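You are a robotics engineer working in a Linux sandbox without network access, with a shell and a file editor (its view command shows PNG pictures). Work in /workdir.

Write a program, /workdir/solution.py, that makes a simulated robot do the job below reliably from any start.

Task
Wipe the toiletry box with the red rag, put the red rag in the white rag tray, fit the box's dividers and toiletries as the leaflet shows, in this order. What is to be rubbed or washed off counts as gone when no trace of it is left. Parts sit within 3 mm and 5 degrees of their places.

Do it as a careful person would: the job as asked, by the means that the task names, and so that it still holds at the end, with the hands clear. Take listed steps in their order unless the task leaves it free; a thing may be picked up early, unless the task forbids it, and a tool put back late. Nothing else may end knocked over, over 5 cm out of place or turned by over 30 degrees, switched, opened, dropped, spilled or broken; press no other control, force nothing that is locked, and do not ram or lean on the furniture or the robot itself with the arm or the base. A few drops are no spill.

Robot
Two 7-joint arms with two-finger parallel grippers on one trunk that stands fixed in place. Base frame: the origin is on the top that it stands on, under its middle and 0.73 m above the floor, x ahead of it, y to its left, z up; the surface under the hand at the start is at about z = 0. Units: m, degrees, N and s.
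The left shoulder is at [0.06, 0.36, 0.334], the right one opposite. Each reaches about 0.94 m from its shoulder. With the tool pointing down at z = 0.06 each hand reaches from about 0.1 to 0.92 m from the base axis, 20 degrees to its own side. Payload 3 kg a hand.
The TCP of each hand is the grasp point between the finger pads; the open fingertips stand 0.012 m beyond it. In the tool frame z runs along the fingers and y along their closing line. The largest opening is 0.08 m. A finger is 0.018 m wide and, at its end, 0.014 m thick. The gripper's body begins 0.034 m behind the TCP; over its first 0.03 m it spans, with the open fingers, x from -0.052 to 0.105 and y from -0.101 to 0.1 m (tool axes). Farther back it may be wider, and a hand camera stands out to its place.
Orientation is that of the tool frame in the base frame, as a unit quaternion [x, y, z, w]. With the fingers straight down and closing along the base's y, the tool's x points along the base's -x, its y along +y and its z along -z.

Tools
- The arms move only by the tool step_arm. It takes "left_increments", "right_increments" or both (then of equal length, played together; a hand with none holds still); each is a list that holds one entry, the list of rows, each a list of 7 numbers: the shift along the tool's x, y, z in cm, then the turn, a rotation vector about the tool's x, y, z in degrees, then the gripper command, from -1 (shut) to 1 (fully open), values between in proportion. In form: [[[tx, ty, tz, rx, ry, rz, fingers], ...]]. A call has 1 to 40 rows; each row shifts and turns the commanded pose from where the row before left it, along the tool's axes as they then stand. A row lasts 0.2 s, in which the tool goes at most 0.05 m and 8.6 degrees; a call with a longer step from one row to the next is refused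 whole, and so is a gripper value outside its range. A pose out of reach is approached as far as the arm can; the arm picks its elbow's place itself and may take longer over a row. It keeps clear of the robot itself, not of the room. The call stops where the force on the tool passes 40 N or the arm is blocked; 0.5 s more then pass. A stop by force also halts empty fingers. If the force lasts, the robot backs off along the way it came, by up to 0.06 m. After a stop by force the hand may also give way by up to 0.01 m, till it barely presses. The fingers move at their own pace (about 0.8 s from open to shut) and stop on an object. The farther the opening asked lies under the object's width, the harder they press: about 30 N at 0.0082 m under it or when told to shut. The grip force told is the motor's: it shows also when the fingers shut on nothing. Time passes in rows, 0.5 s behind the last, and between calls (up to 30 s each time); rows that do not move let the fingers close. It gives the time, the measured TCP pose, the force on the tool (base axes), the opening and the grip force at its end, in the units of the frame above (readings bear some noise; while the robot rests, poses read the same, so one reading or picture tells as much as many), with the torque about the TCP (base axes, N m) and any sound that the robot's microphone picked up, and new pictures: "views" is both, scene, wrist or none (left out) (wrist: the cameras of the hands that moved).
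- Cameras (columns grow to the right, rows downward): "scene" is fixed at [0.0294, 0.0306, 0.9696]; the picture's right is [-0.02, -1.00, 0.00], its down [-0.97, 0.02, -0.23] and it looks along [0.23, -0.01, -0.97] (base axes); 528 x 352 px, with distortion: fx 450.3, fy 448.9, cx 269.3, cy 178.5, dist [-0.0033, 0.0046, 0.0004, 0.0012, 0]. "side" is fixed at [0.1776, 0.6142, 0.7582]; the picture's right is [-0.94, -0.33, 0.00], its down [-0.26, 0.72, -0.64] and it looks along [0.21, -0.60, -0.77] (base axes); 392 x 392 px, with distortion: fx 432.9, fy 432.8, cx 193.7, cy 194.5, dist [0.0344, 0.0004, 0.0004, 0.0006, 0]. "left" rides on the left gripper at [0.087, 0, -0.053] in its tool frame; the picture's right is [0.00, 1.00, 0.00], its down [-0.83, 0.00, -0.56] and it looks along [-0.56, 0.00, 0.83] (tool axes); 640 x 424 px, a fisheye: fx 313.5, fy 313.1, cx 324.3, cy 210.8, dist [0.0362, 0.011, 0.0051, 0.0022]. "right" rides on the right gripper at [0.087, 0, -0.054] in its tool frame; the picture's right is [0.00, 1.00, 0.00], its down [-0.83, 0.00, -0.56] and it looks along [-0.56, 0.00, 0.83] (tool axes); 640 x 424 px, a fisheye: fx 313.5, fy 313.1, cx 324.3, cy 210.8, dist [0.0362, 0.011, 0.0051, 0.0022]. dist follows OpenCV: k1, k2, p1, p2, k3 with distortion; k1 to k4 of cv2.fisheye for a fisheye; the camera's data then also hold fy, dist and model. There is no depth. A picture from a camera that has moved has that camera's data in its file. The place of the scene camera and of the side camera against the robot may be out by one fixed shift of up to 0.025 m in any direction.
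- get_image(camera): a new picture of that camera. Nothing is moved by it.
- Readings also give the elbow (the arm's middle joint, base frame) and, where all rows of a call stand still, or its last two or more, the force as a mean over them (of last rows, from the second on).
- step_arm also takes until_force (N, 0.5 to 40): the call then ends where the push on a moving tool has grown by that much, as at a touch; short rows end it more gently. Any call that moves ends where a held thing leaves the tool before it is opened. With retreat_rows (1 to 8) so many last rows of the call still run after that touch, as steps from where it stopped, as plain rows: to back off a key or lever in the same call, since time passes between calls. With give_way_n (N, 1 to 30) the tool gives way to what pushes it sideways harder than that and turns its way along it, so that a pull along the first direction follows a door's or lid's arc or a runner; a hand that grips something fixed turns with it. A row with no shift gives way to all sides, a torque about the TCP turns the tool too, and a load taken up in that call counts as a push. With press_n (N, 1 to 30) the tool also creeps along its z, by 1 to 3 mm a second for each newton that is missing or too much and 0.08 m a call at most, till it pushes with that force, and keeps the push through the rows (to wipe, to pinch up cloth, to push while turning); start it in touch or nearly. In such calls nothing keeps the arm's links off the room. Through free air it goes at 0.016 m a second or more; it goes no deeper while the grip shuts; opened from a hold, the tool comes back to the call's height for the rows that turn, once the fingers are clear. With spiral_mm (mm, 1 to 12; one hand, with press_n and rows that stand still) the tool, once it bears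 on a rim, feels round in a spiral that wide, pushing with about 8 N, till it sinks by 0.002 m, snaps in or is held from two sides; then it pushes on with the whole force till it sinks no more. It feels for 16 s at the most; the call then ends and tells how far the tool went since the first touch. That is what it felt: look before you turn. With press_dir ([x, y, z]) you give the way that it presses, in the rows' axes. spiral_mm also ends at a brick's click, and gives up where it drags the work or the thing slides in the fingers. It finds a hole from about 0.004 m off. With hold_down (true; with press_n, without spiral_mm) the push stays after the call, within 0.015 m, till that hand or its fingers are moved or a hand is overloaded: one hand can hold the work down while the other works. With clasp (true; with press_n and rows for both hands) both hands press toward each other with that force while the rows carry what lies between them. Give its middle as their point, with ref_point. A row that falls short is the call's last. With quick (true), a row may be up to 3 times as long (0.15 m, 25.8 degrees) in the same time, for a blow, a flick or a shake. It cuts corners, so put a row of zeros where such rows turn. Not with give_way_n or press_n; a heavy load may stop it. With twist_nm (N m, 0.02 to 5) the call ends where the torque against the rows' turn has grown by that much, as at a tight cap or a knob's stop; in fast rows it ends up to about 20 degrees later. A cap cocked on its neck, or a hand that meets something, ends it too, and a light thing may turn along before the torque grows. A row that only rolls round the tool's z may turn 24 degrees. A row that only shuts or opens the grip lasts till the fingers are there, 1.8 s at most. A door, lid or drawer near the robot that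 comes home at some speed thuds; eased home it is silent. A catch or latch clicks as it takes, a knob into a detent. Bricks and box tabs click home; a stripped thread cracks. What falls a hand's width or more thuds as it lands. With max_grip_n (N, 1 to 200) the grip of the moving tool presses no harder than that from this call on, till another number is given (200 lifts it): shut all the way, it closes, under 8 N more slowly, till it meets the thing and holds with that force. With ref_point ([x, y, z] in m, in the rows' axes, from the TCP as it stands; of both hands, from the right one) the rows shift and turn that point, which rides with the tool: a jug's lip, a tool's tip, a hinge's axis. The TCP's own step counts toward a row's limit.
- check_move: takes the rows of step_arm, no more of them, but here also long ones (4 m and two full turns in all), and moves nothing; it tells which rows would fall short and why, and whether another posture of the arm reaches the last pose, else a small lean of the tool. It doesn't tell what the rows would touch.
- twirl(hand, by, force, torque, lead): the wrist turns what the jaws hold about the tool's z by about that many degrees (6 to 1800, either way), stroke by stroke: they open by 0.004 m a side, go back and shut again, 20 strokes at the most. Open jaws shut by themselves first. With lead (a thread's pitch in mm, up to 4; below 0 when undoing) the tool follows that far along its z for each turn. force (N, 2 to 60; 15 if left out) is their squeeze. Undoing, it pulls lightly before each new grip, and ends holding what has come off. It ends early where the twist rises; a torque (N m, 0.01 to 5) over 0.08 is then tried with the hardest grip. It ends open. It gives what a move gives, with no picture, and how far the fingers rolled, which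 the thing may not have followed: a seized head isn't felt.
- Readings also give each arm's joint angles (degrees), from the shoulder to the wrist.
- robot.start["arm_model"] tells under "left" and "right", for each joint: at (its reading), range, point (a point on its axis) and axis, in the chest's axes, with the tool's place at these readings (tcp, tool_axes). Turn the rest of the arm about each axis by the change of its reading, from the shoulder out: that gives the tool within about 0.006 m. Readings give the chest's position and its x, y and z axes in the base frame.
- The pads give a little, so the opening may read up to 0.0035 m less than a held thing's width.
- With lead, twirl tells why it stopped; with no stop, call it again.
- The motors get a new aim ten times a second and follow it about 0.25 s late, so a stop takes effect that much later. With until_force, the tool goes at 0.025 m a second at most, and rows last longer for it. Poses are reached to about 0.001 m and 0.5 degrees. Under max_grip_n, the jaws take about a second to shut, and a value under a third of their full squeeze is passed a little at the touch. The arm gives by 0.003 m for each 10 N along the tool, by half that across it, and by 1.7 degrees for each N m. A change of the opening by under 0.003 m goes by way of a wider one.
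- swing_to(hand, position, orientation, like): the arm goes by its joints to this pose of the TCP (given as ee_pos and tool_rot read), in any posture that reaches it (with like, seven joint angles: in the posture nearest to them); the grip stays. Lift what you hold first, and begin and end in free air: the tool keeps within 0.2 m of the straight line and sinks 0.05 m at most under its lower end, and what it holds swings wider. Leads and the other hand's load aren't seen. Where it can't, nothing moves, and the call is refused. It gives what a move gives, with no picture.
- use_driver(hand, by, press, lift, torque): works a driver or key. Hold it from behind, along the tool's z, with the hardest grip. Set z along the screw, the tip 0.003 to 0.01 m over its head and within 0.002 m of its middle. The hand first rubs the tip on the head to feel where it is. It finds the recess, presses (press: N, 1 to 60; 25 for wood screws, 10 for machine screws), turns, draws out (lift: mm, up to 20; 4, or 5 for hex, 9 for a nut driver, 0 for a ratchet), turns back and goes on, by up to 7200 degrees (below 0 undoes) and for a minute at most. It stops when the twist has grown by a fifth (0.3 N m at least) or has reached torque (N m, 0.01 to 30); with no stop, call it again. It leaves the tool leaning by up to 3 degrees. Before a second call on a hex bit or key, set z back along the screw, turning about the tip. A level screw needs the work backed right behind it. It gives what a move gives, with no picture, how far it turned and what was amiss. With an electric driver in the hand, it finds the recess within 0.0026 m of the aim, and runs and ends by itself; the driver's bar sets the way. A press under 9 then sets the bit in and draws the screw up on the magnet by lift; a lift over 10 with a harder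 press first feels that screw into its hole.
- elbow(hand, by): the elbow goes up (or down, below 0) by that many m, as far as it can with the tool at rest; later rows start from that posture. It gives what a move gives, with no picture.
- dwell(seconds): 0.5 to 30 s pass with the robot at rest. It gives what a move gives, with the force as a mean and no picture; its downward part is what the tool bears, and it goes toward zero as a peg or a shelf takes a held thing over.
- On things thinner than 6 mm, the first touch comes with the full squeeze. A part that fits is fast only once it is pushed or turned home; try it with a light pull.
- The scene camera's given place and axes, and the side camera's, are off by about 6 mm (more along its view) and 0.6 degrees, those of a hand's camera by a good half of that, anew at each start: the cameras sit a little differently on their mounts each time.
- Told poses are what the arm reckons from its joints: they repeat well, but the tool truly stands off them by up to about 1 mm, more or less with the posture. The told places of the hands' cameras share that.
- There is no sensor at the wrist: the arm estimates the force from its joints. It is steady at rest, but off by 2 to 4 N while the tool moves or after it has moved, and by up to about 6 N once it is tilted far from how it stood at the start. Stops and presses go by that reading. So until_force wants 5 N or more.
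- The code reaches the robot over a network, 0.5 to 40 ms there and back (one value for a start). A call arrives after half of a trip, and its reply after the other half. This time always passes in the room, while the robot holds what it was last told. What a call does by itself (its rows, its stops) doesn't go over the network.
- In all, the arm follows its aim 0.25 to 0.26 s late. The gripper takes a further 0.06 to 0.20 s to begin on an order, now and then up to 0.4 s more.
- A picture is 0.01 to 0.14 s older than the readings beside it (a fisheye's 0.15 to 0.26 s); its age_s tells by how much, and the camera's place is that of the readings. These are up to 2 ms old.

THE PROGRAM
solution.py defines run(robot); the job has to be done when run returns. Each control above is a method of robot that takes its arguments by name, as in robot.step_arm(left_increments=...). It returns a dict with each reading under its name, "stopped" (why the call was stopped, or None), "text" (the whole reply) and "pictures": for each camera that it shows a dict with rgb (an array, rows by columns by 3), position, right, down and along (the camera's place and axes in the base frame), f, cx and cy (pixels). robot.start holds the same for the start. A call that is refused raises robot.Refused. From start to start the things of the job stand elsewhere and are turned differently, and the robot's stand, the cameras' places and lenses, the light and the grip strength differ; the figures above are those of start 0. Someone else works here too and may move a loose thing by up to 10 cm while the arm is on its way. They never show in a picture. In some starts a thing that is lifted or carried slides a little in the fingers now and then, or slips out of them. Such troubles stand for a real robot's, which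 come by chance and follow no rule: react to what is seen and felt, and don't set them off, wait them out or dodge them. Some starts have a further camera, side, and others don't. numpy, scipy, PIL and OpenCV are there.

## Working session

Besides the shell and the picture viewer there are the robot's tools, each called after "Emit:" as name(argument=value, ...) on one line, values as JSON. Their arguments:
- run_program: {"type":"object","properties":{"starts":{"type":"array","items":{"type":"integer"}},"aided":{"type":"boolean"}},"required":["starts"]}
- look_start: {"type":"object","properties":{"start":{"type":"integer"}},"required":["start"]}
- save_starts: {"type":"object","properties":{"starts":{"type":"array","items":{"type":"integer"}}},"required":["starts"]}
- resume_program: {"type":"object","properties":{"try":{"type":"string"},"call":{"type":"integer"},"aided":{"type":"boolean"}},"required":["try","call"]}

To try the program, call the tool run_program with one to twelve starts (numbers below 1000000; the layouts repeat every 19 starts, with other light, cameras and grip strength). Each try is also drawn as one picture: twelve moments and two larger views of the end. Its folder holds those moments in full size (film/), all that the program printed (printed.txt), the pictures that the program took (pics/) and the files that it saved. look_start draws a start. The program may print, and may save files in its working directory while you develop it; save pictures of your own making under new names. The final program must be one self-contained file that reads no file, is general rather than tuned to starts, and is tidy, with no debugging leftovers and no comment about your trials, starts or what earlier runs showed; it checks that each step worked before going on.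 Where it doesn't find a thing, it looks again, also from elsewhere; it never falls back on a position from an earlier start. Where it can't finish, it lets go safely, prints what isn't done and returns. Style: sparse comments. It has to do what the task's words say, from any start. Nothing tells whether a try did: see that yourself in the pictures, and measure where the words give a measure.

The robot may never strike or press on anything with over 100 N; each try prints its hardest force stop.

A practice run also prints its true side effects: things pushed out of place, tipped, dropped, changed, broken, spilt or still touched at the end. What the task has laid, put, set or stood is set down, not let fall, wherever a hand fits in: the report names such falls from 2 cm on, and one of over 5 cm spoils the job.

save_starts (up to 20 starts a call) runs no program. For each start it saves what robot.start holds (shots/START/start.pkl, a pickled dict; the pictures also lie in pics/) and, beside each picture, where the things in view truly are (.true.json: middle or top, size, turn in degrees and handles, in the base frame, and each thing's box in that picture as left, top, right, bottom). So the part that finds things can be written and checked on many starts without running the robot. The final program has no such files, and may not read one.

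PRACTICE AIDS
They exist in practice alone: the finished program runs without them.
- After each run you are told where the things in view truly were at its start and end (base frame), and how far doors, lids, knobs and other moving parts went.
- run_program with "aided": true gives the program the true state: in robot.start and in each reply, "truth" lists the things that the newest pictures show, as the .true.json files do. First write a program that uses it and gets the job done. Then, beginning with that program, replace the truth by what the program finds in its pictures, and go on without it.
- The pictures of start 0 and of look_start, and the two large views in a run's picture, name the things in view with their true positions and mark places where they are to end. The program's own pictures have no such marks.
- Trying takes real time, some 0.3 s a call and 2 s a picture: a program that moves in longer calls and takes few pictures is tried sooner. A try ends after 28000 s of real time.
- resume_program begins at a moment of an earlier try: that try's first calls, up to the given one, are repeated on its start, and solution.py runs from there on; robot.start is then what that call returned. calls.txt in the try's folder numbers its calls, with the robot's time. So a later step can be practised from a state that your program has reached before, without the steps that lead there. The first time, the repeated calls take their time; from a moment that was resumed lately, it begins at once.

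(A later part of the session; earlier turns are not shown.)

```bash
cd /workdir; cat src/g_scene.py src/h_hands.py src/i_watch.py
```

```text
class Clutter:
    """How high unknown things can be, given where the bare table has been seen."""
    PITCH, LEVELS = 0.01, 29

    def __init__(self):
        self.grid = Grid([-0.1, -0.75], [0.72, 0.7], self.PITCH).points
        self.heights = (np.arange(self.LEVELS) + 0.3) * self.PITCH
        self.voxels = self.grid[:, :, None] + self.heights[:, None] * Z
        self.solid = np.ones(self.voxels.shape[:3], bool)
        self.solid[self.grid[:, 0, 0] < 0.45, :, 17:] = False
        self.solid[(self.grid[:, :, 0] < 0.155) & (abs(self.grid[:, :, 1]) < 0.5)] = False
        self.field = None

    def carve(self, shot):
        bare = cv2.erode(np.uint8(shot.likeness('table') * shot.open), np.ones((4, 4), np.uint8))
        self.solid[self.solid] = shot.sample(bare, self.voxels[self.solid]) < 0.5
        self.field = None

    def vacate(self, prisms):
        self.solid[distance(self.grid, prisms) < 0.013] = False
        self.field = None

    def shape(self):
        x = self.grid[:, :, 0]
        ground = ndimage.binary_opening(self.solid[:, :, 0], np.ones((2, 2)))
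        standing = np.cumprod(self.solid, 2).astype(bool) & ground[:, :, None]
        # Toward the wall stand leaflets, which are hollow and lean back.
        front = np.where(ground & (x > 0.45), x, 9).min(0)
        leaning = self.solid & (self.heights < (1.8 * (x - front) + 0.035)[:, :, None])
        return np.where((x > 0.45)[:, :, None], leaning, standing)

    def distance(self, points):
        if self.field is None:
            solid = np.pad(self.shape(), ((0, 0), (0, 0), (0, 6)))
            self.field = (ndimage.distance_transform_edt(~solid) - ndimage.distance_transform_edt(solid)
                          + np.where(solid, 0.5, -0.5)) * self.PITCH
        cells = (points - self.voxels[0, 0, 0]) / self.PITCH
        return ndimage.map_coordinates(self.field, np.moveaxis(cells, -1, 0), order=1, mode='nearest')


class Rag:
    name, in_holder = 'rag', False
    HANGING = tube(0.07, -0.1, -0.04, 0.03)

    def __init__(self):
        self.position = self.cells = None

    def find(self, shots):
        red = TABLE.view(shots, 'red', 0.024) > 0.35
        red = ndimage.binary_opening(ndimage.binary_fill_holes(ndimage.binary_closing(red, np.ones((6, 6)))),
                                     np.ones((4, 4)))
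        labels, count = ndimage.label(red)
        areas = ndimage.sum(red, labels, range(1, count + 1)) * TABLE.pitch ** 2
        if count == 0 or areas.max() < 0.002:
            return False
        mask = labels == areas.argmax() + 1
        self.cells, self.depth = TABLE.points[mask], ndimage.distance_transform_edt(mask)[mask] * TABLE.pitch
        self.position = self.cells.mean(0)
        return True

    def prisms(self):
        return [prism(cell, 0, 0, 0, 0.03, 0.012) for cell in self.cells[::23]]


class Scene:
    def __init__(self):
        self.box, self.tray, self.rag = Box('toiletry box'), Tray('rag tray'), Rag()
        self.long = Divider('long divider', 0.211)
        self.shorts = [Divider('first short divider', 0.131), Divider('second short divider', 0.131)]
        self.toiletries = [Balm('balm pot'), Lotion('lotion bottle'), Toner('toner bottle')]
        self.parts = [*self.shorts, self.long, *self.toiletries]
        self.clutter, self.dust, self.holder = Clutter(), None, {}
        # Where the fitted parts sit, in the box's frame.
        self.fitted = {}

    def solids(self, *skip):
        return [t for t in (self.box, self.tray, *self.parts) if t.position is not None and t not in skip]

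    def gap(self, points, skip=(), table=True):
        prisms = [*FIXTURES, *self.holder.values(), *(p for thing in self.solids(*skip) for p in thing.prisms())]
        gap = np.minimum(distance(points, prisms), self.clutter.distance(points))
        return np.minimum(gap, points[..., 2] + 0.012) if table else gap

    def clearance(self, poses, opening, skip=()):
        points = carried(poses, np.vstack([HAND_BODY, finger_points(opening)]))
        body, fingers = np.split(points[..., 2], [len(HAND_BODY)], 1)
        return np.minimum.reduce([self.gap(points, skip, False).min(1), body.min(1), 6 * fingers.min(1) + 0.009])

    def in_box(self, point):
        return bool((abs(self.box.local(point)[:2]) < [Box.L, Box.W]).all())

    def in_view(self, thing, shot):
        points = thing.world(thing.surface)
        return shot.sees(points[points[:, 2] > points[:, 2].max() - 0.02]).mean() > 0.9

    def follow_box(self):
        for part, (position, rotation) in self.fitted.items():
            part.position, part.rotation = self.box.world(position), self.box.rotation @ rotation

    def refine(self, thing, shots, error=0.006):
        """Fits the thing from where it is believed to be, and tells how well it fits."""
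        nearest = min(np.linalg.norm(shot.origin - thing.position - Z * thing.blocks[-1][1][2]) for shot in shots)
        reaches = np.maximum(np.array([1, 0.6, 0.35, 0, 0]) * min(error * 315 / nearest, 16), [4, 4, 2.5, 1.5, 1.5])
        freedom = spread(0.01, 0.01, 0.0008, yaw=0 if thing.is_round else 10)
        if not thing.upright:
            freedom[5] = 0.15
        elif thing is self.box:
            thing.put(thing.position * [1, 1, 0], thing.yaw)
            freedom = spread(0.01, 0.01, 0.0012, 0.15, 0.15, 10)
        elif isinstance(thing, Divider) and nearest < 0.14:
            freedom[0] = 0
        others = [t for t in self.solids(thing, self.tray) if not (thing in self.fitted and isinstance(t, Divider)
                                                                   and isinstance(thing, Divider))]
        share, count = fit(thing, shots, freedom, reaches, others, not thing.upright)
        return share * min(1, count / (90 if thing is self.box else 22))

    def confirm(self, thing, shots, good=0.45, error=0.006):
        """Whether the thing still stands where it is believed to; if so, its place is made more exact."""
        before = thing.place
        if self.refine(thing, shots, error) > good and np.linalg.norm(thing.position - before[0]) < error + 0.001:
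            return self.found(thing)
        thing.position, thing.rotation = before
        return False

    def locate(self, thing, shots, within=np.inf):
        """Finds a thing that stands on the table, first where it was and then all around."""
        if thing is self.rag:
            return thing.find(shots) and self.found(thing)
        if not thing.upright:
            return self.confirm(thing, shots)
        if thing.position is not None and self.confirm(thing, shots, 0.62):
            return True
        before = thing.place
        good = 0.55 if isinstance(thing, (Box, Divider)) else 0.5
        taken = [prism(t.position, t.yaw, t.L, t.W, 1) if t is self.box else p
                 for t in self.solids(thing, self.tray) for p in t.prisms()[:1]
                 if type(t) is type(thing) or (t is self.box and thing not in self.toiletries)]
        allowed = distance(TABLE.points, taken) > 0.012
        if before[0] is not None:
            allowed &= np.linalg.norm(TABLE.points - before[0], axis=-1) < within
        ranked = []
        for score, position, yaw in candidates(thing, shots, allowed):
            for start in thing.yaws if isinstance(thing, Toner) else [yaw]:
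                thing.put(position + Z * Box.FLOOR * (thing in self.toiletries and self.in_box(position)), start)
                quality = self.refine(thing, shots)
                if quality > good:
                    ranked.append((score + quality, thing.position, thing.rotation))
        thing.position, thing.rotation = max(ranked, key=lambda r: r[0])[1:] if ranked else before
        return bool(ranked) and self.found(thing)

    def guesses(self, part, shots, centre, reach):
        """Places where a part may lie or stand, going by what the pictures show besides the known things."""
        shots = [shot.without(self.solids(part, self.tray, *self.toiletries)) for shot in shots]
        places = [(score, middle - rotation @ part.middle, rotation) for layers in part.colours()
                  for score, middle, rotation in tumbles(part, layers, shots, centre, reach)]
        near = np.linalg.norm(TABLE.points - centre * [1, 1, 0], axis=-1) < reach
        for part.foot in (0.02, 0.008, 0.0) if isinstance(part, Divider) else [0.0]:
            places += [(score, position, turn(yaw)) for score, position, yaw in candidates(part, shots, near, 2)]
        return [place[1:] for place in sorted(places, key=lambda place: -place[0])]

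    def locate_fallen(self, part, shots, centre):
        """Finds a part in any attitude, from views that lie apart."""
        before, ranked, others = part.place, [], self.solids(part, self.tray)
        taken = [p for other in others if other.upright for p in other.prisms()]
        part.in_holder = False
        for (position, rotation), change in product(self.guesses(part, shots, centre, 0.22), part.lookalikes):
            part.position, part.rotation = position + rotation @ (part.middle - change @ part.middle), rotation @ change
            standing = isinstance(part, Divider) and abs(rotation[2, 2]) > 0.999
            freedom = spread(0.01, 0.01, 0.01, *[15 * (not standing)] * 2, 15)
            for reaches in ((4, 4) if standing else (9, 7, 5, 4), (4, 2.5, 1.5, 1.5)):
                share = fit(part, shots, freedom, reaches, others, True)[0]
            points = part.world(part.surface)
            lowest = points[:, 2].min()
            if share > 0.42 and -0.006 < lowest < 0.09 and (distance(points, taken) < -0.0015).mean() < 0.05:
                ranked.append((share + marked(part, shots, others), part.position - Z * lowest * (lowest < 0.003),
                               part.rotation))
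        part.position, part.rotation = max(ranked, key=lambda r: r[0])[1:] if ranked else before
        if part.upright:
            part.put(part.world(part.middle) - part.middle, part.yaw)
            part.foot = max(part.position[2], 0)
        return bool(ranked) and self.found(part)

    def found(self, thing):
        footprint = [prism(thing.position, thing.yaw, Box.L, Box.W, 1)] if thing is self.box else thing.prisms()
        if thing.in_holder:
            self.holder[thing] = prism(thing.position, thing.yaw, 0.05, 0.022, 0.02)
        self.clutter.vacate([*footprint, *self.holder.values()])
        if thing is self.box:
            self.follow_box()
        return True


class Trouble(Exception):
    """A step went wrong in a way that another try may mend."""


class Cramped(Trouble):
    pass


def camera_at(point, yaw, pitch):
    pose = pose_at(point, yaw, pitch)
    return shifted(pose, -axes(pose) @ CAMERA)


def at_height(pose, z):
    return shifted(pose, Z * (z - pose[..., 2:3]))


class Hands:
    """Moves the arms clear of the scene, and looks at it."""
    PARK = {'left': pose_at([0.38, 0.5, 0.36], 10, 15), 'right': pose_at([0.34, -0.58, 0.36], -25, 15)}

    def __init__(self, robot):
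        self.robot, self.scene = robot, Scene()
        self.left, self.right = self.arms = Arm(robot, 'left'), Arm(robot, 'right')
        self.active = self.dropped = None

    def other(self, arm):
        return self.left if arm is self.right else self.right

    def holder(self):
        return next((arm for arm in self.arms if arm.load), None)

    def handiest(self, point):
        return min(self.arms, key=lambda arm: abs(np.linalg.norm(point[:2] - arm.shoulder[:2]) - 0.48)
                   + bool(arm.load))

    def snap(self, arm):
        shot = Shot(self.robot.get_image(camera=arm.side)['pictures'][arm.side], arm)
        self.scene.clutter.carve(shot)
        return shot

    def rating(self, arm, poses, opening, skip=(), rise=0.09, least=0.003):
        """Above zero for poses that the arm can take and leave upward; more is better."""
        margin = np.minimum(arm.joints(poses)[1], arm.joints(shifted(poses, Z * rise))[1])
        margin[arm.was_refused(poses)] = -1
        gap = np.full(len(poses), -1.0)
        if (margin > 0).any():
            gap[margin > 0] = self.scene.clearance(poses[margin > 0], opening, skip)
        return np.where(gap > least, 4 * np.sqrt(1000 * gap.clip(0, 0.015)) + 2 * np.sqrt(margin.clip(0, 16)), -1000)

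    def room(self, arm, poses):
        gap = self.scene.clearance(poses, max(arm.opening, arm.width), [arm.load])
        if arm.load is self.scene.rag:
            gap = np.minimum(gap, self.scene.gap(poses[:, None, :3] + Rag.HANGING).min(1))
        elif arm.load:
            points = (arm.load.world(arm.load.surface) - arm.position) @ arm.rotation
            gap = np.minimum(gap, self.scene.gap(carried(poses, points) - Z * arm.load.SAG, [arm.load]).min(1))
        return gap

    def route(self, arm, goal, beyond):
        start = arm.pose
        need = min(0.016, *self.room(arm, shifted(np.array([start, goal]), Z * 0.4)) - 0.001)
        slack = min(0, *arm.joints([start, goal])[1]) - 1
        hub = np.array([0.36, 0.02 * arm.sign])
        for detour in (False, True):
            refusals = 0
            for height in np.arange(min(start[2], goal[2]), 0.44, 0.02):
                a, b = at_height(start, max(height, start[2])), at_height(goal, max(height, goal[2]))
                across = [a, np.r_[hub, a[2:]], np.r_[hub, b[2:]], b] if detour else [a, b]
                if self.room(arm, np.vstack([a, between(across, 0.02, 10)])).min() < need:
                    continue
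                if arm.joints(between([start, *across, goal], 0.03, 15))[1].min() < slack:
                    continue
                if arm.can_follow([*across, goal, shifted(goal, Z * beyond)]):
                    return [*across, goal]
                refusals += 1
                if refusals == 3:
                    break

    def reaches(self, arm, goal, above=0.0):
        """Goes up, across and down to so far above the goal, if there is a way to the goal itself."""
        if self.active not in (arm, None):
            self.park(self.active)
        self.active = arm
        goal = arm.unwound(goal)
        way = self.route(arm, shifted(goal, Z * above), -above)
        if way:
            self.run(arm, *way, step=0.025 if arm.load else 0.04, rest=1)
            if np.linalg.norm(arm.position - way[-1][:3]) < 0.01:
                return True
        arm.refused.append(goal)
        return False

    def go(self, arm, goal):
        if not self.reaches(arm, goal):
            raise Trouble('no clear way for the arm')

    def run(self, arm, *way, **options):
        """Moves with the load in mind, and tells whether a touch ended the move."""
        load = arm.load if isinstance(arm.load, Thing) else None
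        if load:
            position, rotation = (load.position - arm.position) @ arm.rotation, arm.rotation.T @ load.rotation
        stopped = arm.move(*way, **options)
        if load:
            load.position, load.rotation = arm.position + arm.rotation @ position, arm.rotation @ rotation
        self.check_load(arm)
        if stopped and 'until_force' not in options and 'press_n' not in options:
            raise Trouble(stopped)
        return bool(stopped)

    def check_load(self, arm):
        if arm.load and arm.width < (0.001 if arm.load is self.scene.rag else 0.0025):
            self.dropped, arm.load = arm.load, None
            self.dropped.position = arm.position * [1, 1, 0]
            raise Trouble(f'the {self.dropped.name} slipped out')

    def lower(self, arm, pose, force=10):
        """Goes down to the pose until something resists, and tells how far above it that was."""
        for _ in range(3):
            height = arm.position[2]
            if not self.run(arm, pose, until_force=force) or arm.position[2] > height - 0.003:
                break
            if arm.position[2] < pose[2] + 0.004:
                break
        return arm.position[2] - pose[2]

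    def back_off(self):
        """Takes the working hand straight up, with its load if it has one."""
        arm = self.active
        if arm and arm.position[2] < 0.19:
            if not arm.load and arm.opening < arm.width - 0.001:
                arm.set_fingers(arm.width + 0.014)
            with suppress(Trouble):
                self.run(arm, at_height(arm.pose, 0.2), step=0.015)

    def park(self, arm):
        self.go(arm, self.PARK[arm.side])
        if abs(arm.read('joint angles')[2]) > 25 and not arm.load:
            arm.lift_elbow()
        self.active = None

    def look_at(self, arm, point, height, yaw=None):
        """A picture from above the point, with the hand turned to about that yaw, if the arm gets there."""
        yaw = arm.angles[0] if yaw is None else yaw
        arm.opening = arm.opening if arm.load else 0.08
        poses, costs = [], []
        for pitch in (34, 22, 10):
            for turned in range(-180, 180, 15):
                for rise in (0, 0.05):
                    back = turn(yaw + turned) @ X * (height - point[2]) * np.tan(np.radians(34 - pitch)) * 0.6
                    poses.append(camera_at([*(point - back)[:2], height + rise], yaw + turned, pitch))
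                    costs.append(0.12 * abs(turned) + 0.3 * (34 - pitch) + 60 * rise)
        poses = arm.unwound(poses)
        ratings = self.rating(arm, poses, 0.08, [arm.load], rise=0)
        ratings[self.room(arm, poses) < 0.02] = -1000
        for _ in range(6):
            ratings[arm.was_refused(poses)] = -1000
            k = np.argmax(ratings - costs)
            if ratings[k] > 0 and self.reaches(arm, poses[k]):
                return self.snap(arm)

    def view(self, arm, point, yaw=None):
        shot = self.look_at(arm, point, 0.3, yaw)
        if not shot and not self.other(arm).load:
            shot = self.look_at(self.other(arm), point, 0.3)
        return shot or self.look_at(arm, 0.75 * point + [0.08, 0, 0], 0.38) or self.snap(arm)



class Watch(Hands):
    """Keeps the scene up to date."""

    def get_ready(self):
        for arm in self.arms:
            arm.move(at_height(arm.pose, 0.38))
        self.park(self.left)
        for attempt in range(4):
            shots = self.survey(attempt)
            for _, position, yaw in candidates(self.scene.box, shots, True, count=1):
                self.scene.box.put(position, yaw)
                if self.calibrate(shots):
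                    return self.take_stock(shots)
        raise Failure('the toiletry box is not to be found')

    def survey(self, attempt=0):
        shots = []
        for arm, point in ((self.right, [0.36, -0.22, 0.45]), (self.right, [0.3, 0.02, 0.42]),
                           (self.left, [0.36, 0.36, 0.45])):
            away = [[0, 0, 0], [0.06, -0.08, -0.02], [0.03, 0.09, -0.02], [0.1, 0, 0]][attempt % 4]
            self.go(arm, camera_at(np.add(point, away), 0, CAMERA_PITCH))
            shots.append(self.snap(arm))
        return shots

    def calibrate(self, shots):
        box, views = self.scene.box, []
        for arm in self.arms:
            for side in (-1, 1):
                yaw = arm.azimuth(box.position) + 65 * side * arm.sign
                views.append(self.look_at(arm, box.position, 0.27, yaw) or self.view(arm, box.position))
        agreement = calibrate(box, shots + views)
        shots += views
        self.scene.dust = np.mean([speckle(box, view) * view.sees(box.world(DUSTY_FLOOR)) for view in views], 0)
        return min(agreement[-4:]) > 0.55

    def take_stock(self, shots):
        scene = self.scene
        for thing in (scene.box, scene.tray, scene.rag, scene.long, *scene.shorts, *scene.toiletries):
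            if not scene.locate(thing, shots):
                self.search(thing)

    def search(self, thing):
        scene, tried = self.scene, []
        may_fall = thing in scene.parts and thing.position is not None
        if may_fall and self.examine(thing, thing.position):
            return
        for attempt in range(4):
            shots = self.survey(attempt)
            if not may_fall and scene.locate(thing, shots):
                return
            for position, rotation in scene.guesses(thing, shots, X * 0.33, 0.45) if may_fall else []:
                middle = position + rotation @ thing.middle
                if len(tried) < 2 * (attempt + 1) and all(np.linalg.norm(middle - point) > 0.08 for point in tried):
                    tried.append(middle)
                    if self.examine(thing, middle):
                        return
        raise Failure(f'the {thing.name} is not to be found')

    def examine(self, part, point, again=True):
        """Looks for a part near the point from three sides, be it standing or not. Minds what it may have hit."""
        scene, point = self.scene, point * [1, 1, 0]
        arm = self.handiest(point)
        yaw = arm.azimuth(point)
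        shots = [self.view(arm, point + offset, yaw) for offset in ring(0.07, 3) @ turn(yaw + 180).T]
        scene.fitted.pop(part, None)
        part.position = None
        scene.locate(scene.box, shots, 0.15)
        for other in scene.solids(part, scene.box, scene.tray):
            if sum(scene.in_view(other, shot) for shot in shots) > 1 and np.linalg.norm(other.position - point) < 0.2:
                seated = other in scene.fitted and isinstance(other, Divider)
                if not seated and not scene.confirm(other, shots, 0.5, 0.003):
                    scene.fitted.pop(other, None)
                    scene.locate_fallen(other, shots, other.position)
        part.put(point)
        if not scene.locate_fallen(part, shots, point):
            return False
        middle = part.world(part.middle)
        return not again or np.linalg.norm((middle - point)[:2]) < 0.11 or self.examine(part, middle, False)

    def find_dropped(self):
        if self.dropped is self.scene.rag:
            self.find(self.handiest(self.dropped.position), self.dropped)
        elif self.dropped:
            self.dropped.put(self.dropped.position, self.dropped.yaw)
            self.search(self.dropped)
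        self.dropped = None

    def find(self, arm, thing, yaw=None):
        """Looks where the thing was last seen, and farther if need be. Minds its neighbours too.

        Gives the picture, if the thing was found in it.
        """
        scene = self.scene
        shots = [self.view(arm, thing.world(thing.middle) * [1, 1, 0] if thing in scene.parts else thing.position, yaw)]
        if not scene.locate(thing, shots, 0.15):
            return self.search(thing)
        for other in scene.solids(thing, scene.tray, *scene.fitted):
            if np.linalg.norm(other.position - thing.position) < 0.25 and scene.in_view(other, shots[0]):
                scene.locate(other, shots, 0.15)
        return shots[0]

    def look_around(self, thing):
        """Views from several sides show how far unknown things near it really reach."""
        arm = self.handiest(thing.position)
        outward = Y * np.sign(thing.position[1])
        for offset in (0.05 * outward + 0.13 * X, 0.04 * outward, 0.05 * outward - 0.08 * X):
            self.look_at(arm, thing.position + offset, 0.33)
```

```bash
cd /workdir; cat src/j_wipe.py src/k_move.py src/n_run.py
```

```text
class Wiping:
    OPENING, PRESS, LEVEL = 0.064, 5.5, 0.023

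    def __init__(self, watch, mover):
        self.watch, self.mover, self.scene = watch, mover, watch.scene

    def best(self, arm, poses, costs, opening, skip=(), rise=0.16):
        poses = arm.unwound(poses)
        ratings = self.watch.rating(arm, poses, opening, [self.scene.rag, *skip], rise) - costs
        return poses[ratings.argmax()], ratings.max()

    def pinch_pose(self, arm):
        rag = self.scene.rag
        merits = rag.depth - 0.6 * np.linalg.norm(rag.cells - rag.position, axis=1)
        for _ in range(8):
            point = rag.cells[merits.argmax()]
            poses = np.array([pose_at(point + Z * 0.023, yaw, pitch)
                              for yaw in range(0, 360, 15) for pitch in (0, 12, 22, 32)])
            pose, rating = self.best(arm, poses, 0.15 * abs(poses[:, 4] - 12), self.OPENING)
            if rating > -500:
                break
            merits[np.linalg.norm(rag.cells - point, axis=1) < 0.013] = -1
        return pose, rating - 200 * np.linalg.norm(point - rag.position)

    def laying_pose(self, arm):
        tray = self.scene.tray
        poses = np.array([pose_at(tray.position + Z * 0.032, tray.yaw + yaw, pitch, roll) for yaw in range(0, 360, 15)
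                          for pitch in (0, 15, 30) for roll in (0, -20, 20)])
        costs = 0.1 * poses[:, 4] + 0.15 * abs(poses[:, 5]) + 0.1 * abs(wrap(poses[:, 3] - tray.yaw, 180))
        return self.best(arm, poses, costs, 0.04)

    def strokes(self, arm, skip=()):
        """The rating and the poses of a round: twice to both ends of each lane, as far as there is room."""
        box, best = self.scene.box, (-1000, None)
        # How far out, and how much the outer end of the palm is raised.
        ends = (0.062, 0), (0.056, 0), (0.06, 10), (0.06, 20), (0.05, 0), (0.05, 20), (0.043, 0), (0.043, 20)
        for side, pitch, lanes in ((1, 10, (0, -0.02, 0.02)), (-1, 0, (0, -0.02, 0.012))):
            def pose(x, y, roll=0):
                lift = 0.014 * abs(np.sin(np.radians(roll)))
                return pose_at(box.world([x, y, self.LEVEL + lift]), box.yaw - 90 * side, pitch, roll * side)

            rating = self.watch.rating(arm, arm.unwound([pose(0, 0)]), 0.004, [box, *skip], 0.14)[0]
            way = []
            for y in lanes:
                way.append(pose(0, y))
                for sign in (1, -1):
                    poses = arm.unwound([pose(sign * x, y, sign * roll) for x, roll in ends])
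                    free = self.watch.rating(arm, poses, 0.004, [box, *skip], 0, 0.0025) > 0
                    rating -= free.argmax() if free.any() else 1000
                    x, roll = sign * np.array(ends[free.argmax()])
                    way += [pose(x, y, roll), pose(0.55 * x, y, 0.55 * roll), pose(x, y, roll), pose(0, y)]
            if rating > best[0]:
                best = rating, arm.unwound(way + way[:1])
        return best

    def choose_arm(self):
        def rating(arm, skip=()):
            return min(self.pinch_pose(arm)[1], self.laying_pose(arm)[1]) + self.strokes(arm, skip)[0]

        self.mover.clear_way(lambda skip: max(rating(arm, skip) for arm in self.watch.arms) > -500, self.scene.box)
        return max(self.watch.arms, key=lambda arm: rating(arm) + 2 * arm.sign)

    def take_rag(self, arm):
        watch, rag = self.watch, self.scene.rag
        watch.find(arm, rag, self.pinch_pose(arm)[0][3])
        pose, rating = self.pinch_pose(arm)
        if rating < -500:
            raise Trouble('the rag is out of reach')
        arm.opening = self.OPENING
        watch.go(arm, at_height(pose, 0.045))
        watch.run(arm, at_height(arm.pose, 0.004), until_force=6)
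        arm.opening = 0.0
        arm.rest(7, press_n=4, press_dir=arm.downward)
        watch.run(arm, at_height(arm.pose, 0.17), step=0.02, rest=1)
        if arm.width < 0.0012:
            raise Trouble('the fingers did not get the rag')
        arm.load = rag

    def rub(self, arm):
        watch = self.watch
        rating, way = self.strokes(arm)
        if rating < -500:
            self.stow()
            raise Trouble('no room for wiping')
        watch.go(arm, at_height(way[0], 0.16))
        if watch.lower(arm, at_height(arm.pose, 0.04)) > 0.004:
            raise Trouble('the hand met something above the floor of the box')
        watch.run(arm, at_height(arm.pose, 0.014), until_force=6)
        for part in np.array_split(way, 4):
            watch.run(arm, *shifted(part, Z * (arm.position[2] - self.LEVEL)), step=0.02, press_n=self.PRESS,
                      press_dir=arm.downward)
        watch.run(arm, at_height(arm.pose, 0.17), step=0.025)

    def dust_left(self, arm):
        """The most dust in any part of the floor, as a share of what was there at first."""
        box = self.scene.box
        for turned in (90, -90, 0):
            shot = self.watch.find(arm, box, box.yaw + turned)
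            if shot and shot.sees(box.world(DUSTY_FLOOR)).all():
                before, now = (v.reshape(4, 38, 2, 38) for v in (self.scene.dust, speckle(box, shot)))
                return ((before * now).sum((1, 3)) / (before * before).sum((1, 3))).max()
        raise Trouble('the floor of the box cannot be seen')

    def wipe(self):
        watch = self.watch
        arm = watch.holder() or self.choose_arm()
        if not arm.load:
            self.take_rag(arm)
            watch.find(watch.other(arm), self.scene.box)
        # A round after the last one that shows dust takes off what is too faint to see.
        was_clean = False
        for _ in range(7):
            if was_clean and self.strokes(arm)[0] < -500:
                return
            self.rub(arm)
            clean = self.dust_left(watch.other(arm)) < 0.2
            if clean and was_clean:
                return
            was_clean = clean
        raise Failure('dust is left in the box')

    def is_stowed(self, arm):
        scene = self.scene
        shot = self.watch.find(arm, scene.tray, scene.tray.yaw + 90)
        if not (shot and scene.locate(scene.rag, [shot])):
            self.watch.search(scene.rag)
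        return (abs(scene.tray.local(scene.rag.cells)[:, :2]) < [Tray.L, Tray.W]).all(1).mean() > 0.99

    def stow(self):
        watch, scene = self.watch, self.scene
        arm = watch.holder()
        if not arm:
            arm = max(watch.arms, key=lambda a: min(self.pinch_pose(a)[1], self.laying_pose(a)[1]))
            self.take_rag(arm)
        watch.find(watch.other(arm), scene.tray)
        pose, rating = self.laying_pose(arm)
        if rating < -500:
            raise Trouble('the rag tray is out of reach')
        watch.go(arm, at_height(pose, 0.14))
        watch.lower(arm, at_height(pose, 0.03))
        arm.load = None
        arm.set_fingers(0.04)
        watch.run(arm, at_height(arm.pose, 0.15), step=0.02)
        if not self.is_stowed(arm):
            raise Trouble('the rag is not wholly in its tray')


def pose_for(arm, position, rotation):
    """The pose that brings the arm's load to that place."""
    return arm.unwound(moved(arm.pose, arm.load.place, (position, rotation)))


def own_pose(arm):
    """The hand's pose in the frame of its load."""
    return moved(arm.pose, arm.load.place, OWN_FRAME)


def holds_well(arm, grip):
    return -0.0045 < arm.width - grip.width < 0.002


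Hold = namedtuple('Hold', 'arm grip pose')


class Mover:
    """Picks parts up and sets them down."""
    SPARE = 0.018

    def __init__(self, watch):
        self.watch, self.scene = watch, watch.scene
        self.hold = self.seat = None

    def rate(self, arm, part, grips, place, spare, skip, least=0.003):
        """The poses of the grips at a place, in all their turns, and the rating of each."""
        poses = arm.unwound(moved(part.turned(np.array([g.pose for g in grips])), OWN_FRAME, place))
        ratings = np.full(poses.shape[:2], -1000.0)
        widths = np.array([g.width for g in grips])
        for width in set(widths):
            chosen = (widths == width)[:, None] & (axes(poses)[..., 2, 2] < -0.28)
            openings = [width + spare] if part.upright else [width + spare, width]
            if chosen.any():
                ratings[chosen] = np.min([self.watch.rating(arm, poses[chosen], opening, [part, *skip], least=least)
                                          for opening in openings], 0)
        return poses, ratings

    def plan(self, part, position, yaw, skip=()):
        """The best hold for taking the part to that place, if there is any."""
        best, choice = -500, None
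        for arm in self.watch.arms:
            takes, take = self.rate(arm, part, part.grips, part.place, self.SPARE, skip)
            leave = self.rate(arm, part, part.grips, (position + Z * part.drop, turn(yaw)), 0.012, skip, 0.001)[1]
            total = take + (leave.max(1) + [g.merit for g in part.grips])[:, None] + 2 * (arm is self.watch.active)
            i, j = np.unravel_index(total.argmax(), total.shape)
            if total[i, j] > best:
                best, choice = total[i, j], Hold(arm, part.grips[i], takes[i, j])
        return choice

    def blockers(self, feasible, thing):
        scene = self.scene
        loose = [t for t in (scene.toiletries if thing.upright else scene.parts[::-1])
                 if t not in scene.fitted and t is not thing and t.upright
                 and (thing.upright or np.linalg.norm(t.position - thing.position) < 0.25)]
        return next((skip for n in (1, 2, 3) for skip in combinations(loose, n) if feasible(skip)), ())

    def clear_way(self, feasible, thing):
        """Makes room for work at the thing: by a closer look, or by setting parts aside."""
        result = feasible(())
        if not result:
            self.watch.look_around(thing)
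        for _ in range(4):
            result = result or feasible(())
            if result:
                return result
            loose = thing in self.scene.toiletries and thing not in self.scene.fitted and thing.upright
            if not any(self.set_aside(other) for other in [*self.blockers(feasible, thing), *[thing] * loose]):
                break
        raise Cramped(f'no room for the hand at the {thing.name}')

    def free_spots(self, thing):
        scene = self.scene
        spots = Grid([0.16, -0.3], [0.48, 0.4], 0.02).points.reshape(-1, 3)
        room = np.minimum(scene.gap(spots + Z * 0.03, [thing]), distance(spots, scene.rag.prisms()))
        slack = distance(spots, [prism(scene.box.position, scene.box.yaw, Box.L + 0.04, Box.W + 0.01, 1)], 1) - 0.06
        for other in scene.solids(thing, scene.box, scene.tray, *scene.fitted):
            apart = 0.15 if isinstance(other, Divider) or not other.upright else 0.1
            slack = np.minimum(slack, np.linalg.norm(spots - other.world(other.middle) * [1, 1, 0], axis=1) - apart)
        for arm in self.watch.arms:
            slack = np.minimum(slack, np.linalg.norm(spots[:, :2] - arm.shoulder[:2], axis=1) - 0.3)
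        away = np.linalg.norm(spots - thing.position, axis=1)
        usable = (room > thing.width / 2 + 0.014) & (slack > -0.04) & (away > 0.04)
        return spots[usable][np.argsort((away - 10 * np.minimum(slack, 0.01))[usable])]

    def set_aside(self, thing):
        for spot in self.free_spots(thing)[:40:4]:
            if self.plan(thing, spot, thing.yaw):
                arm = self.pick(thing, lambda skip: self.plan(thing, spot, thing.yaw, skip))
                if isinstance(thing, Divider):
                    self.put_away(arm)
                else:
                    self.set_down(arm, pose_for(arm, *self.carry(arm, spot, thing.yaw, 0.04)))
                return True
        return False

    def pick(self, part, plan):
        """Takes up a part with a hold that the plan gives, after a last look from close by."""
        seen_by, upright = None, part.upright
        for _ in range(10):
            if part.upright != upright:
                raise Trouble(f'the {part.name} is not as it was')
            hold, before = self.clear_way(plan, part), part.place
            if seen_by is not hold.arm:
                self.watch.find(hold.arm, part, hold.pose[3])
                seen_by = hold.arm
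            elif self.hover(part, hold):
                if not upright or self.scene.confirm(part, [self.watch.snap(hold.arm)]):
                    self.grasp(part, hold._replace(pose=hold.arm.unwound(moved(hold.pose, before, part.place))))
                    self.watch.run(hold.arm, shifted(hold.arm.pose, Z * 0.025), step=0.008)
                    return hold.arm
                seen_by = None
        raise Trouble(f'the hand does not get to the {part.name}')

    def hover(self, part, hold):
        hold.arm.opening = hold.grip.width + self.SPARE
        return self.watch.reaches(hold.arm, hold.pose, max(part.top - hold.pose[2], 0) + 0.03)

    def grasp(self, part, hold):
        watch, (arm, grip, pose) = self.watch, hold
        watch.run(arm, shifted(pose, Z * 0.03), step=0.02)
        if not part.upright:
            arm.refused.append(pose)
        if not watch.run(arm, pose, until_force=12):
            arm.settle(pose, 0.0006 if part.upright else 0.002)
        elif arm.position[2] > pose[2] + 0.003:
            raise Trouble(f'the hand met something at the {part.name}')
        arm.set_fingers(0)
        if not holds_well(arm, grip):
            raise Trouble(f'the fingers did not get the {part.name}')
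        across = arm.rotation[:, 1]
        touched = part.world([0, 0, part.middle[2] if grip.width == part.height else part.local(arm.position)[2]])
        if grip.width == part.width and part.upright and not part.is_round:
            part.put(part.position, part.yaw + wrap(heading(across) - 90 - part.yaw, part.symmetry))
        part.position = part.position - across * (across @ (touched - arm.position))
        arm.load, self.hold, part.in_holder, part.foot = part, hold, False, 0.0
        self.scene.fitted.pop(part, None)
        if isinstance(part, Divider) and part.upright:
            shot = watch.snap(arm)
            centre_camera(part, shot)
            self.seat = Seat(part, shot)

    def carry(self, arm, position, yaw, above):
        """Brings the load above its place, and gives the way that it is to be turned there."""
        part = arm.load
        rotations = [turn(yaw + k) for k in range(0, 360, part.symmetry)]
        poses = np.array([pose_for(arm, position + Z * part.drop, rotation) for rotation in rotations])
        ratings = self.watch.rating(arm, poses, arm.width + 0.014, [part], least=-0.002)
        ratings -= 0.02 * abs(poses[:, 3] - arm.angles[0])
        for k in np.argsort(-ratings)[:6]:
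            if ratings[k] > -500 and self.watch.reaches(arm, poses[k], above):
                return position, rotations[k]
        self.put_away(arm)
        raise Trouble(f'no way to carry the {part.name} with this hold')

    def set_down(self, arm, pose, doubt=0.0):
        """Lowers a toiletry until it stands, and lets it go."""
        watch, part = self.watch, arm.load
        level = (part.position + pose[:3] - arm.position)[2]
        if arm.position[2] > pose[2] + 0.008 and watch.lower(arm, shifted(pose, Z * 0.005), 8) > 0.03:
            raise Trouble(f'the {part.name} met something on its way down')
        if arm.position[2] < pose[2] + 0.0065:
            arm.settle(shifted(pose, Z * 0.004), 0.0005)
            watch.run(arm, shifted(pose, -Z * (0.003 + doubt)), step=0.002, until_force=6)
        part.put([*(part.position + pose[:3] - arm.position)[:2], level], part.yaw)
        self.let_go(arm)

    def let_go(self, arm):
        part, arm.load = arm.load, None
        arm.set_fingers(arm.width + 0.014)
        self.watch.run(arm, at_height(arm.pose, part.top + 0.03), step=0.02)

    def room_on_table(self, arm, attitude, *later):
        """Poses that rest the load on the table in that attitude and leave room for later grips, the best first."""
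        scene, part = self.scene, arm.load
        spots = Grid([0.14, -0.4], [0.55, 0.45], 0.02).points.reshape(-1, 3)
        fallen = [p for other in scene.solids(part) if not other.upright for p in other.prisms()]
        from_other = np.linalg.norm((spots - self.watch.other(arm).shoulder)[:, :2], axis=1)
        spots = spots[(distance(spots, fallen, 0.2) > 0.13) & (from_other > 0.3)]
        body = part.surface @ attitude.T
        low, high = body.min(0), body.max(0)
        outline = shell([low[0] - 0.012, low[1], 0.005], [high[0] + 0.012, high[1], 0.005], 0.02)
        hands, poses, merits = np.array([own_pose(arm), *later]), [], []
        for rotation in turn(np.arange(0, 360, 15)):
            points = spots[:, None] + outline @ rotation.T
            room = np.minimum(scene.gap(points, [part], table=False), distance(points, scene.rag.prisms())).min(1)
            placed = moved(hands, OWN_FRAME, (-Z * low[2], rotation @ attitude))
            poses += [shifted(placed, spot) for spot in spots[room > 0.015]]
            merits += list((300 * room - 25 * np.linalg.norm(spots - part.position, axis=1))[room > 0.015])
        if not poses:
            return []
        poses = arm.unwound(poses)
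        ratings = merits + np.min([self.watch.rating(arm, p, part.width + 0.02, [part], least=0.004)
                                   for p in poses.swapaxes(0, 1)], 0)
        return poses[[k for k in np.argsort(-ratings)[:60:6] if ratings[k] > -500], 0]

    def over_table(self, arm, attitude=np.eye(3), *later):
        self.watch.back_off()
        for pose in self.room_on_table(arm, attitude, *later):
            if self.watch.reaches(arm, pose, 0.08):
                return pose
        raise Trouble(f'no room to put the {arm.load.name} down')

    def lay_down(self, arm, attitude, *later):
        part, pose = arm.load, self.over_table(arm, attitude, *later)
        self.watch.lower(arm, shifted(pose, Z * 0.006), 8)
        self.watch.run(arm, shifted(pose, -Z * 0.005), step=0.002, until_force=6)
        part.position = part.position - Z * part.world(part.surface)[:, 2].min()
        self.let_go(arm)

    def put_away(self, arm):
        """Stands the load on the table. A divider that hangs askew is levelled there in a loose grip."""
        watch, part, pose = self.watch, arm.load, self.over_table(arm)
        if not isinstance(part, Divider):
            return self.set_down(arm, pose, 0.004)
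        spot = (part.position + pose[:3] - arm.position) * [1, 1, 0]
        watch.lower(arm, shifted(pose, Z * 0.004), 6)
        arm.move(at_height(pose, 0.022), step=0.003, until_force=14, max_grip_n=6)
        arm.rest(1, max_grip_n=200)
        part.put(spot, part.yaw)
        self.let_go(arm)


class Job:
    def __init__(self, robot):
        self.watch = Watch(robot)
        self.scene, self.mover = self.watch.scene, Mover(self.watch)
        self.wiping, self.fitting = Wiping(self.watch, self.mover), Fitting(self.watch, self.mover)
        self.rescue = Rescue(self.watch, self.mover)
        self.steps = [('look the table over', self.watch.get_ready), ('wipe the box', self.wiping.wipe),
                      ('put the rag in its tray', self.wiping.stow),
                      *((f'fit the {part.name}', partial(self.fitting.fit, part)) for part in self.scene.parts),
                      *((f'check the {part.name}', partial(self.fitting.fit, part))
                        for part in self.scene.toiletries[:-1])]

    def attempt(self, step):
        for _ in range(6):
            try:
                self.rescue.tidy()
                return step()
            except Trouble as trouble:
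                print(f'Trying again: {trouble}')
                self.watch.back_off()
        raise Failure('too many tries')

    def do(self):
        while self.steps:
            self.attempt(self.steps[0][1])
            del self.steps[0]
            for arm in self.watch.arms:
                arm.refused.clear()

    def empty(self, arm):
        """Puts down whatever the hand still holds."""
        watch, load = self.watch, arm.load
        with suppress(Trouble, Failure):
            if load is self.scene.rag:
                self.wiping.stow()
            elif regrips(load, own_pose(arm)):
                self.mover.lay_down(arm, load.rotation)
            else:
                self.mover.put_away(arm)
        if arm.load:
            watch.lower(arm, at_height(arm.pose, 0.015), 6)
            arm.load = None
            arm.set_fingers(arm.width + 0.014)

    def withdraw(self):
        watch = self.watch
        if watch.holder():
            with suppress(Trouble):
                self.empty(watch.holder())
        watch.back_off()
        if watch.active:
            with suppress(Trouble):
                watch.park(watch.active)


def run(robot):
    job = Job(robot)
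    try:
        job.do()
    except (Failure, robot.Refused) as reason:
        print(f'Stopped: {reason}. Not done:', '; '.join(name for name, _ in job.steps))
    with suppress(robot.Refused):
        job.withdraw()
```

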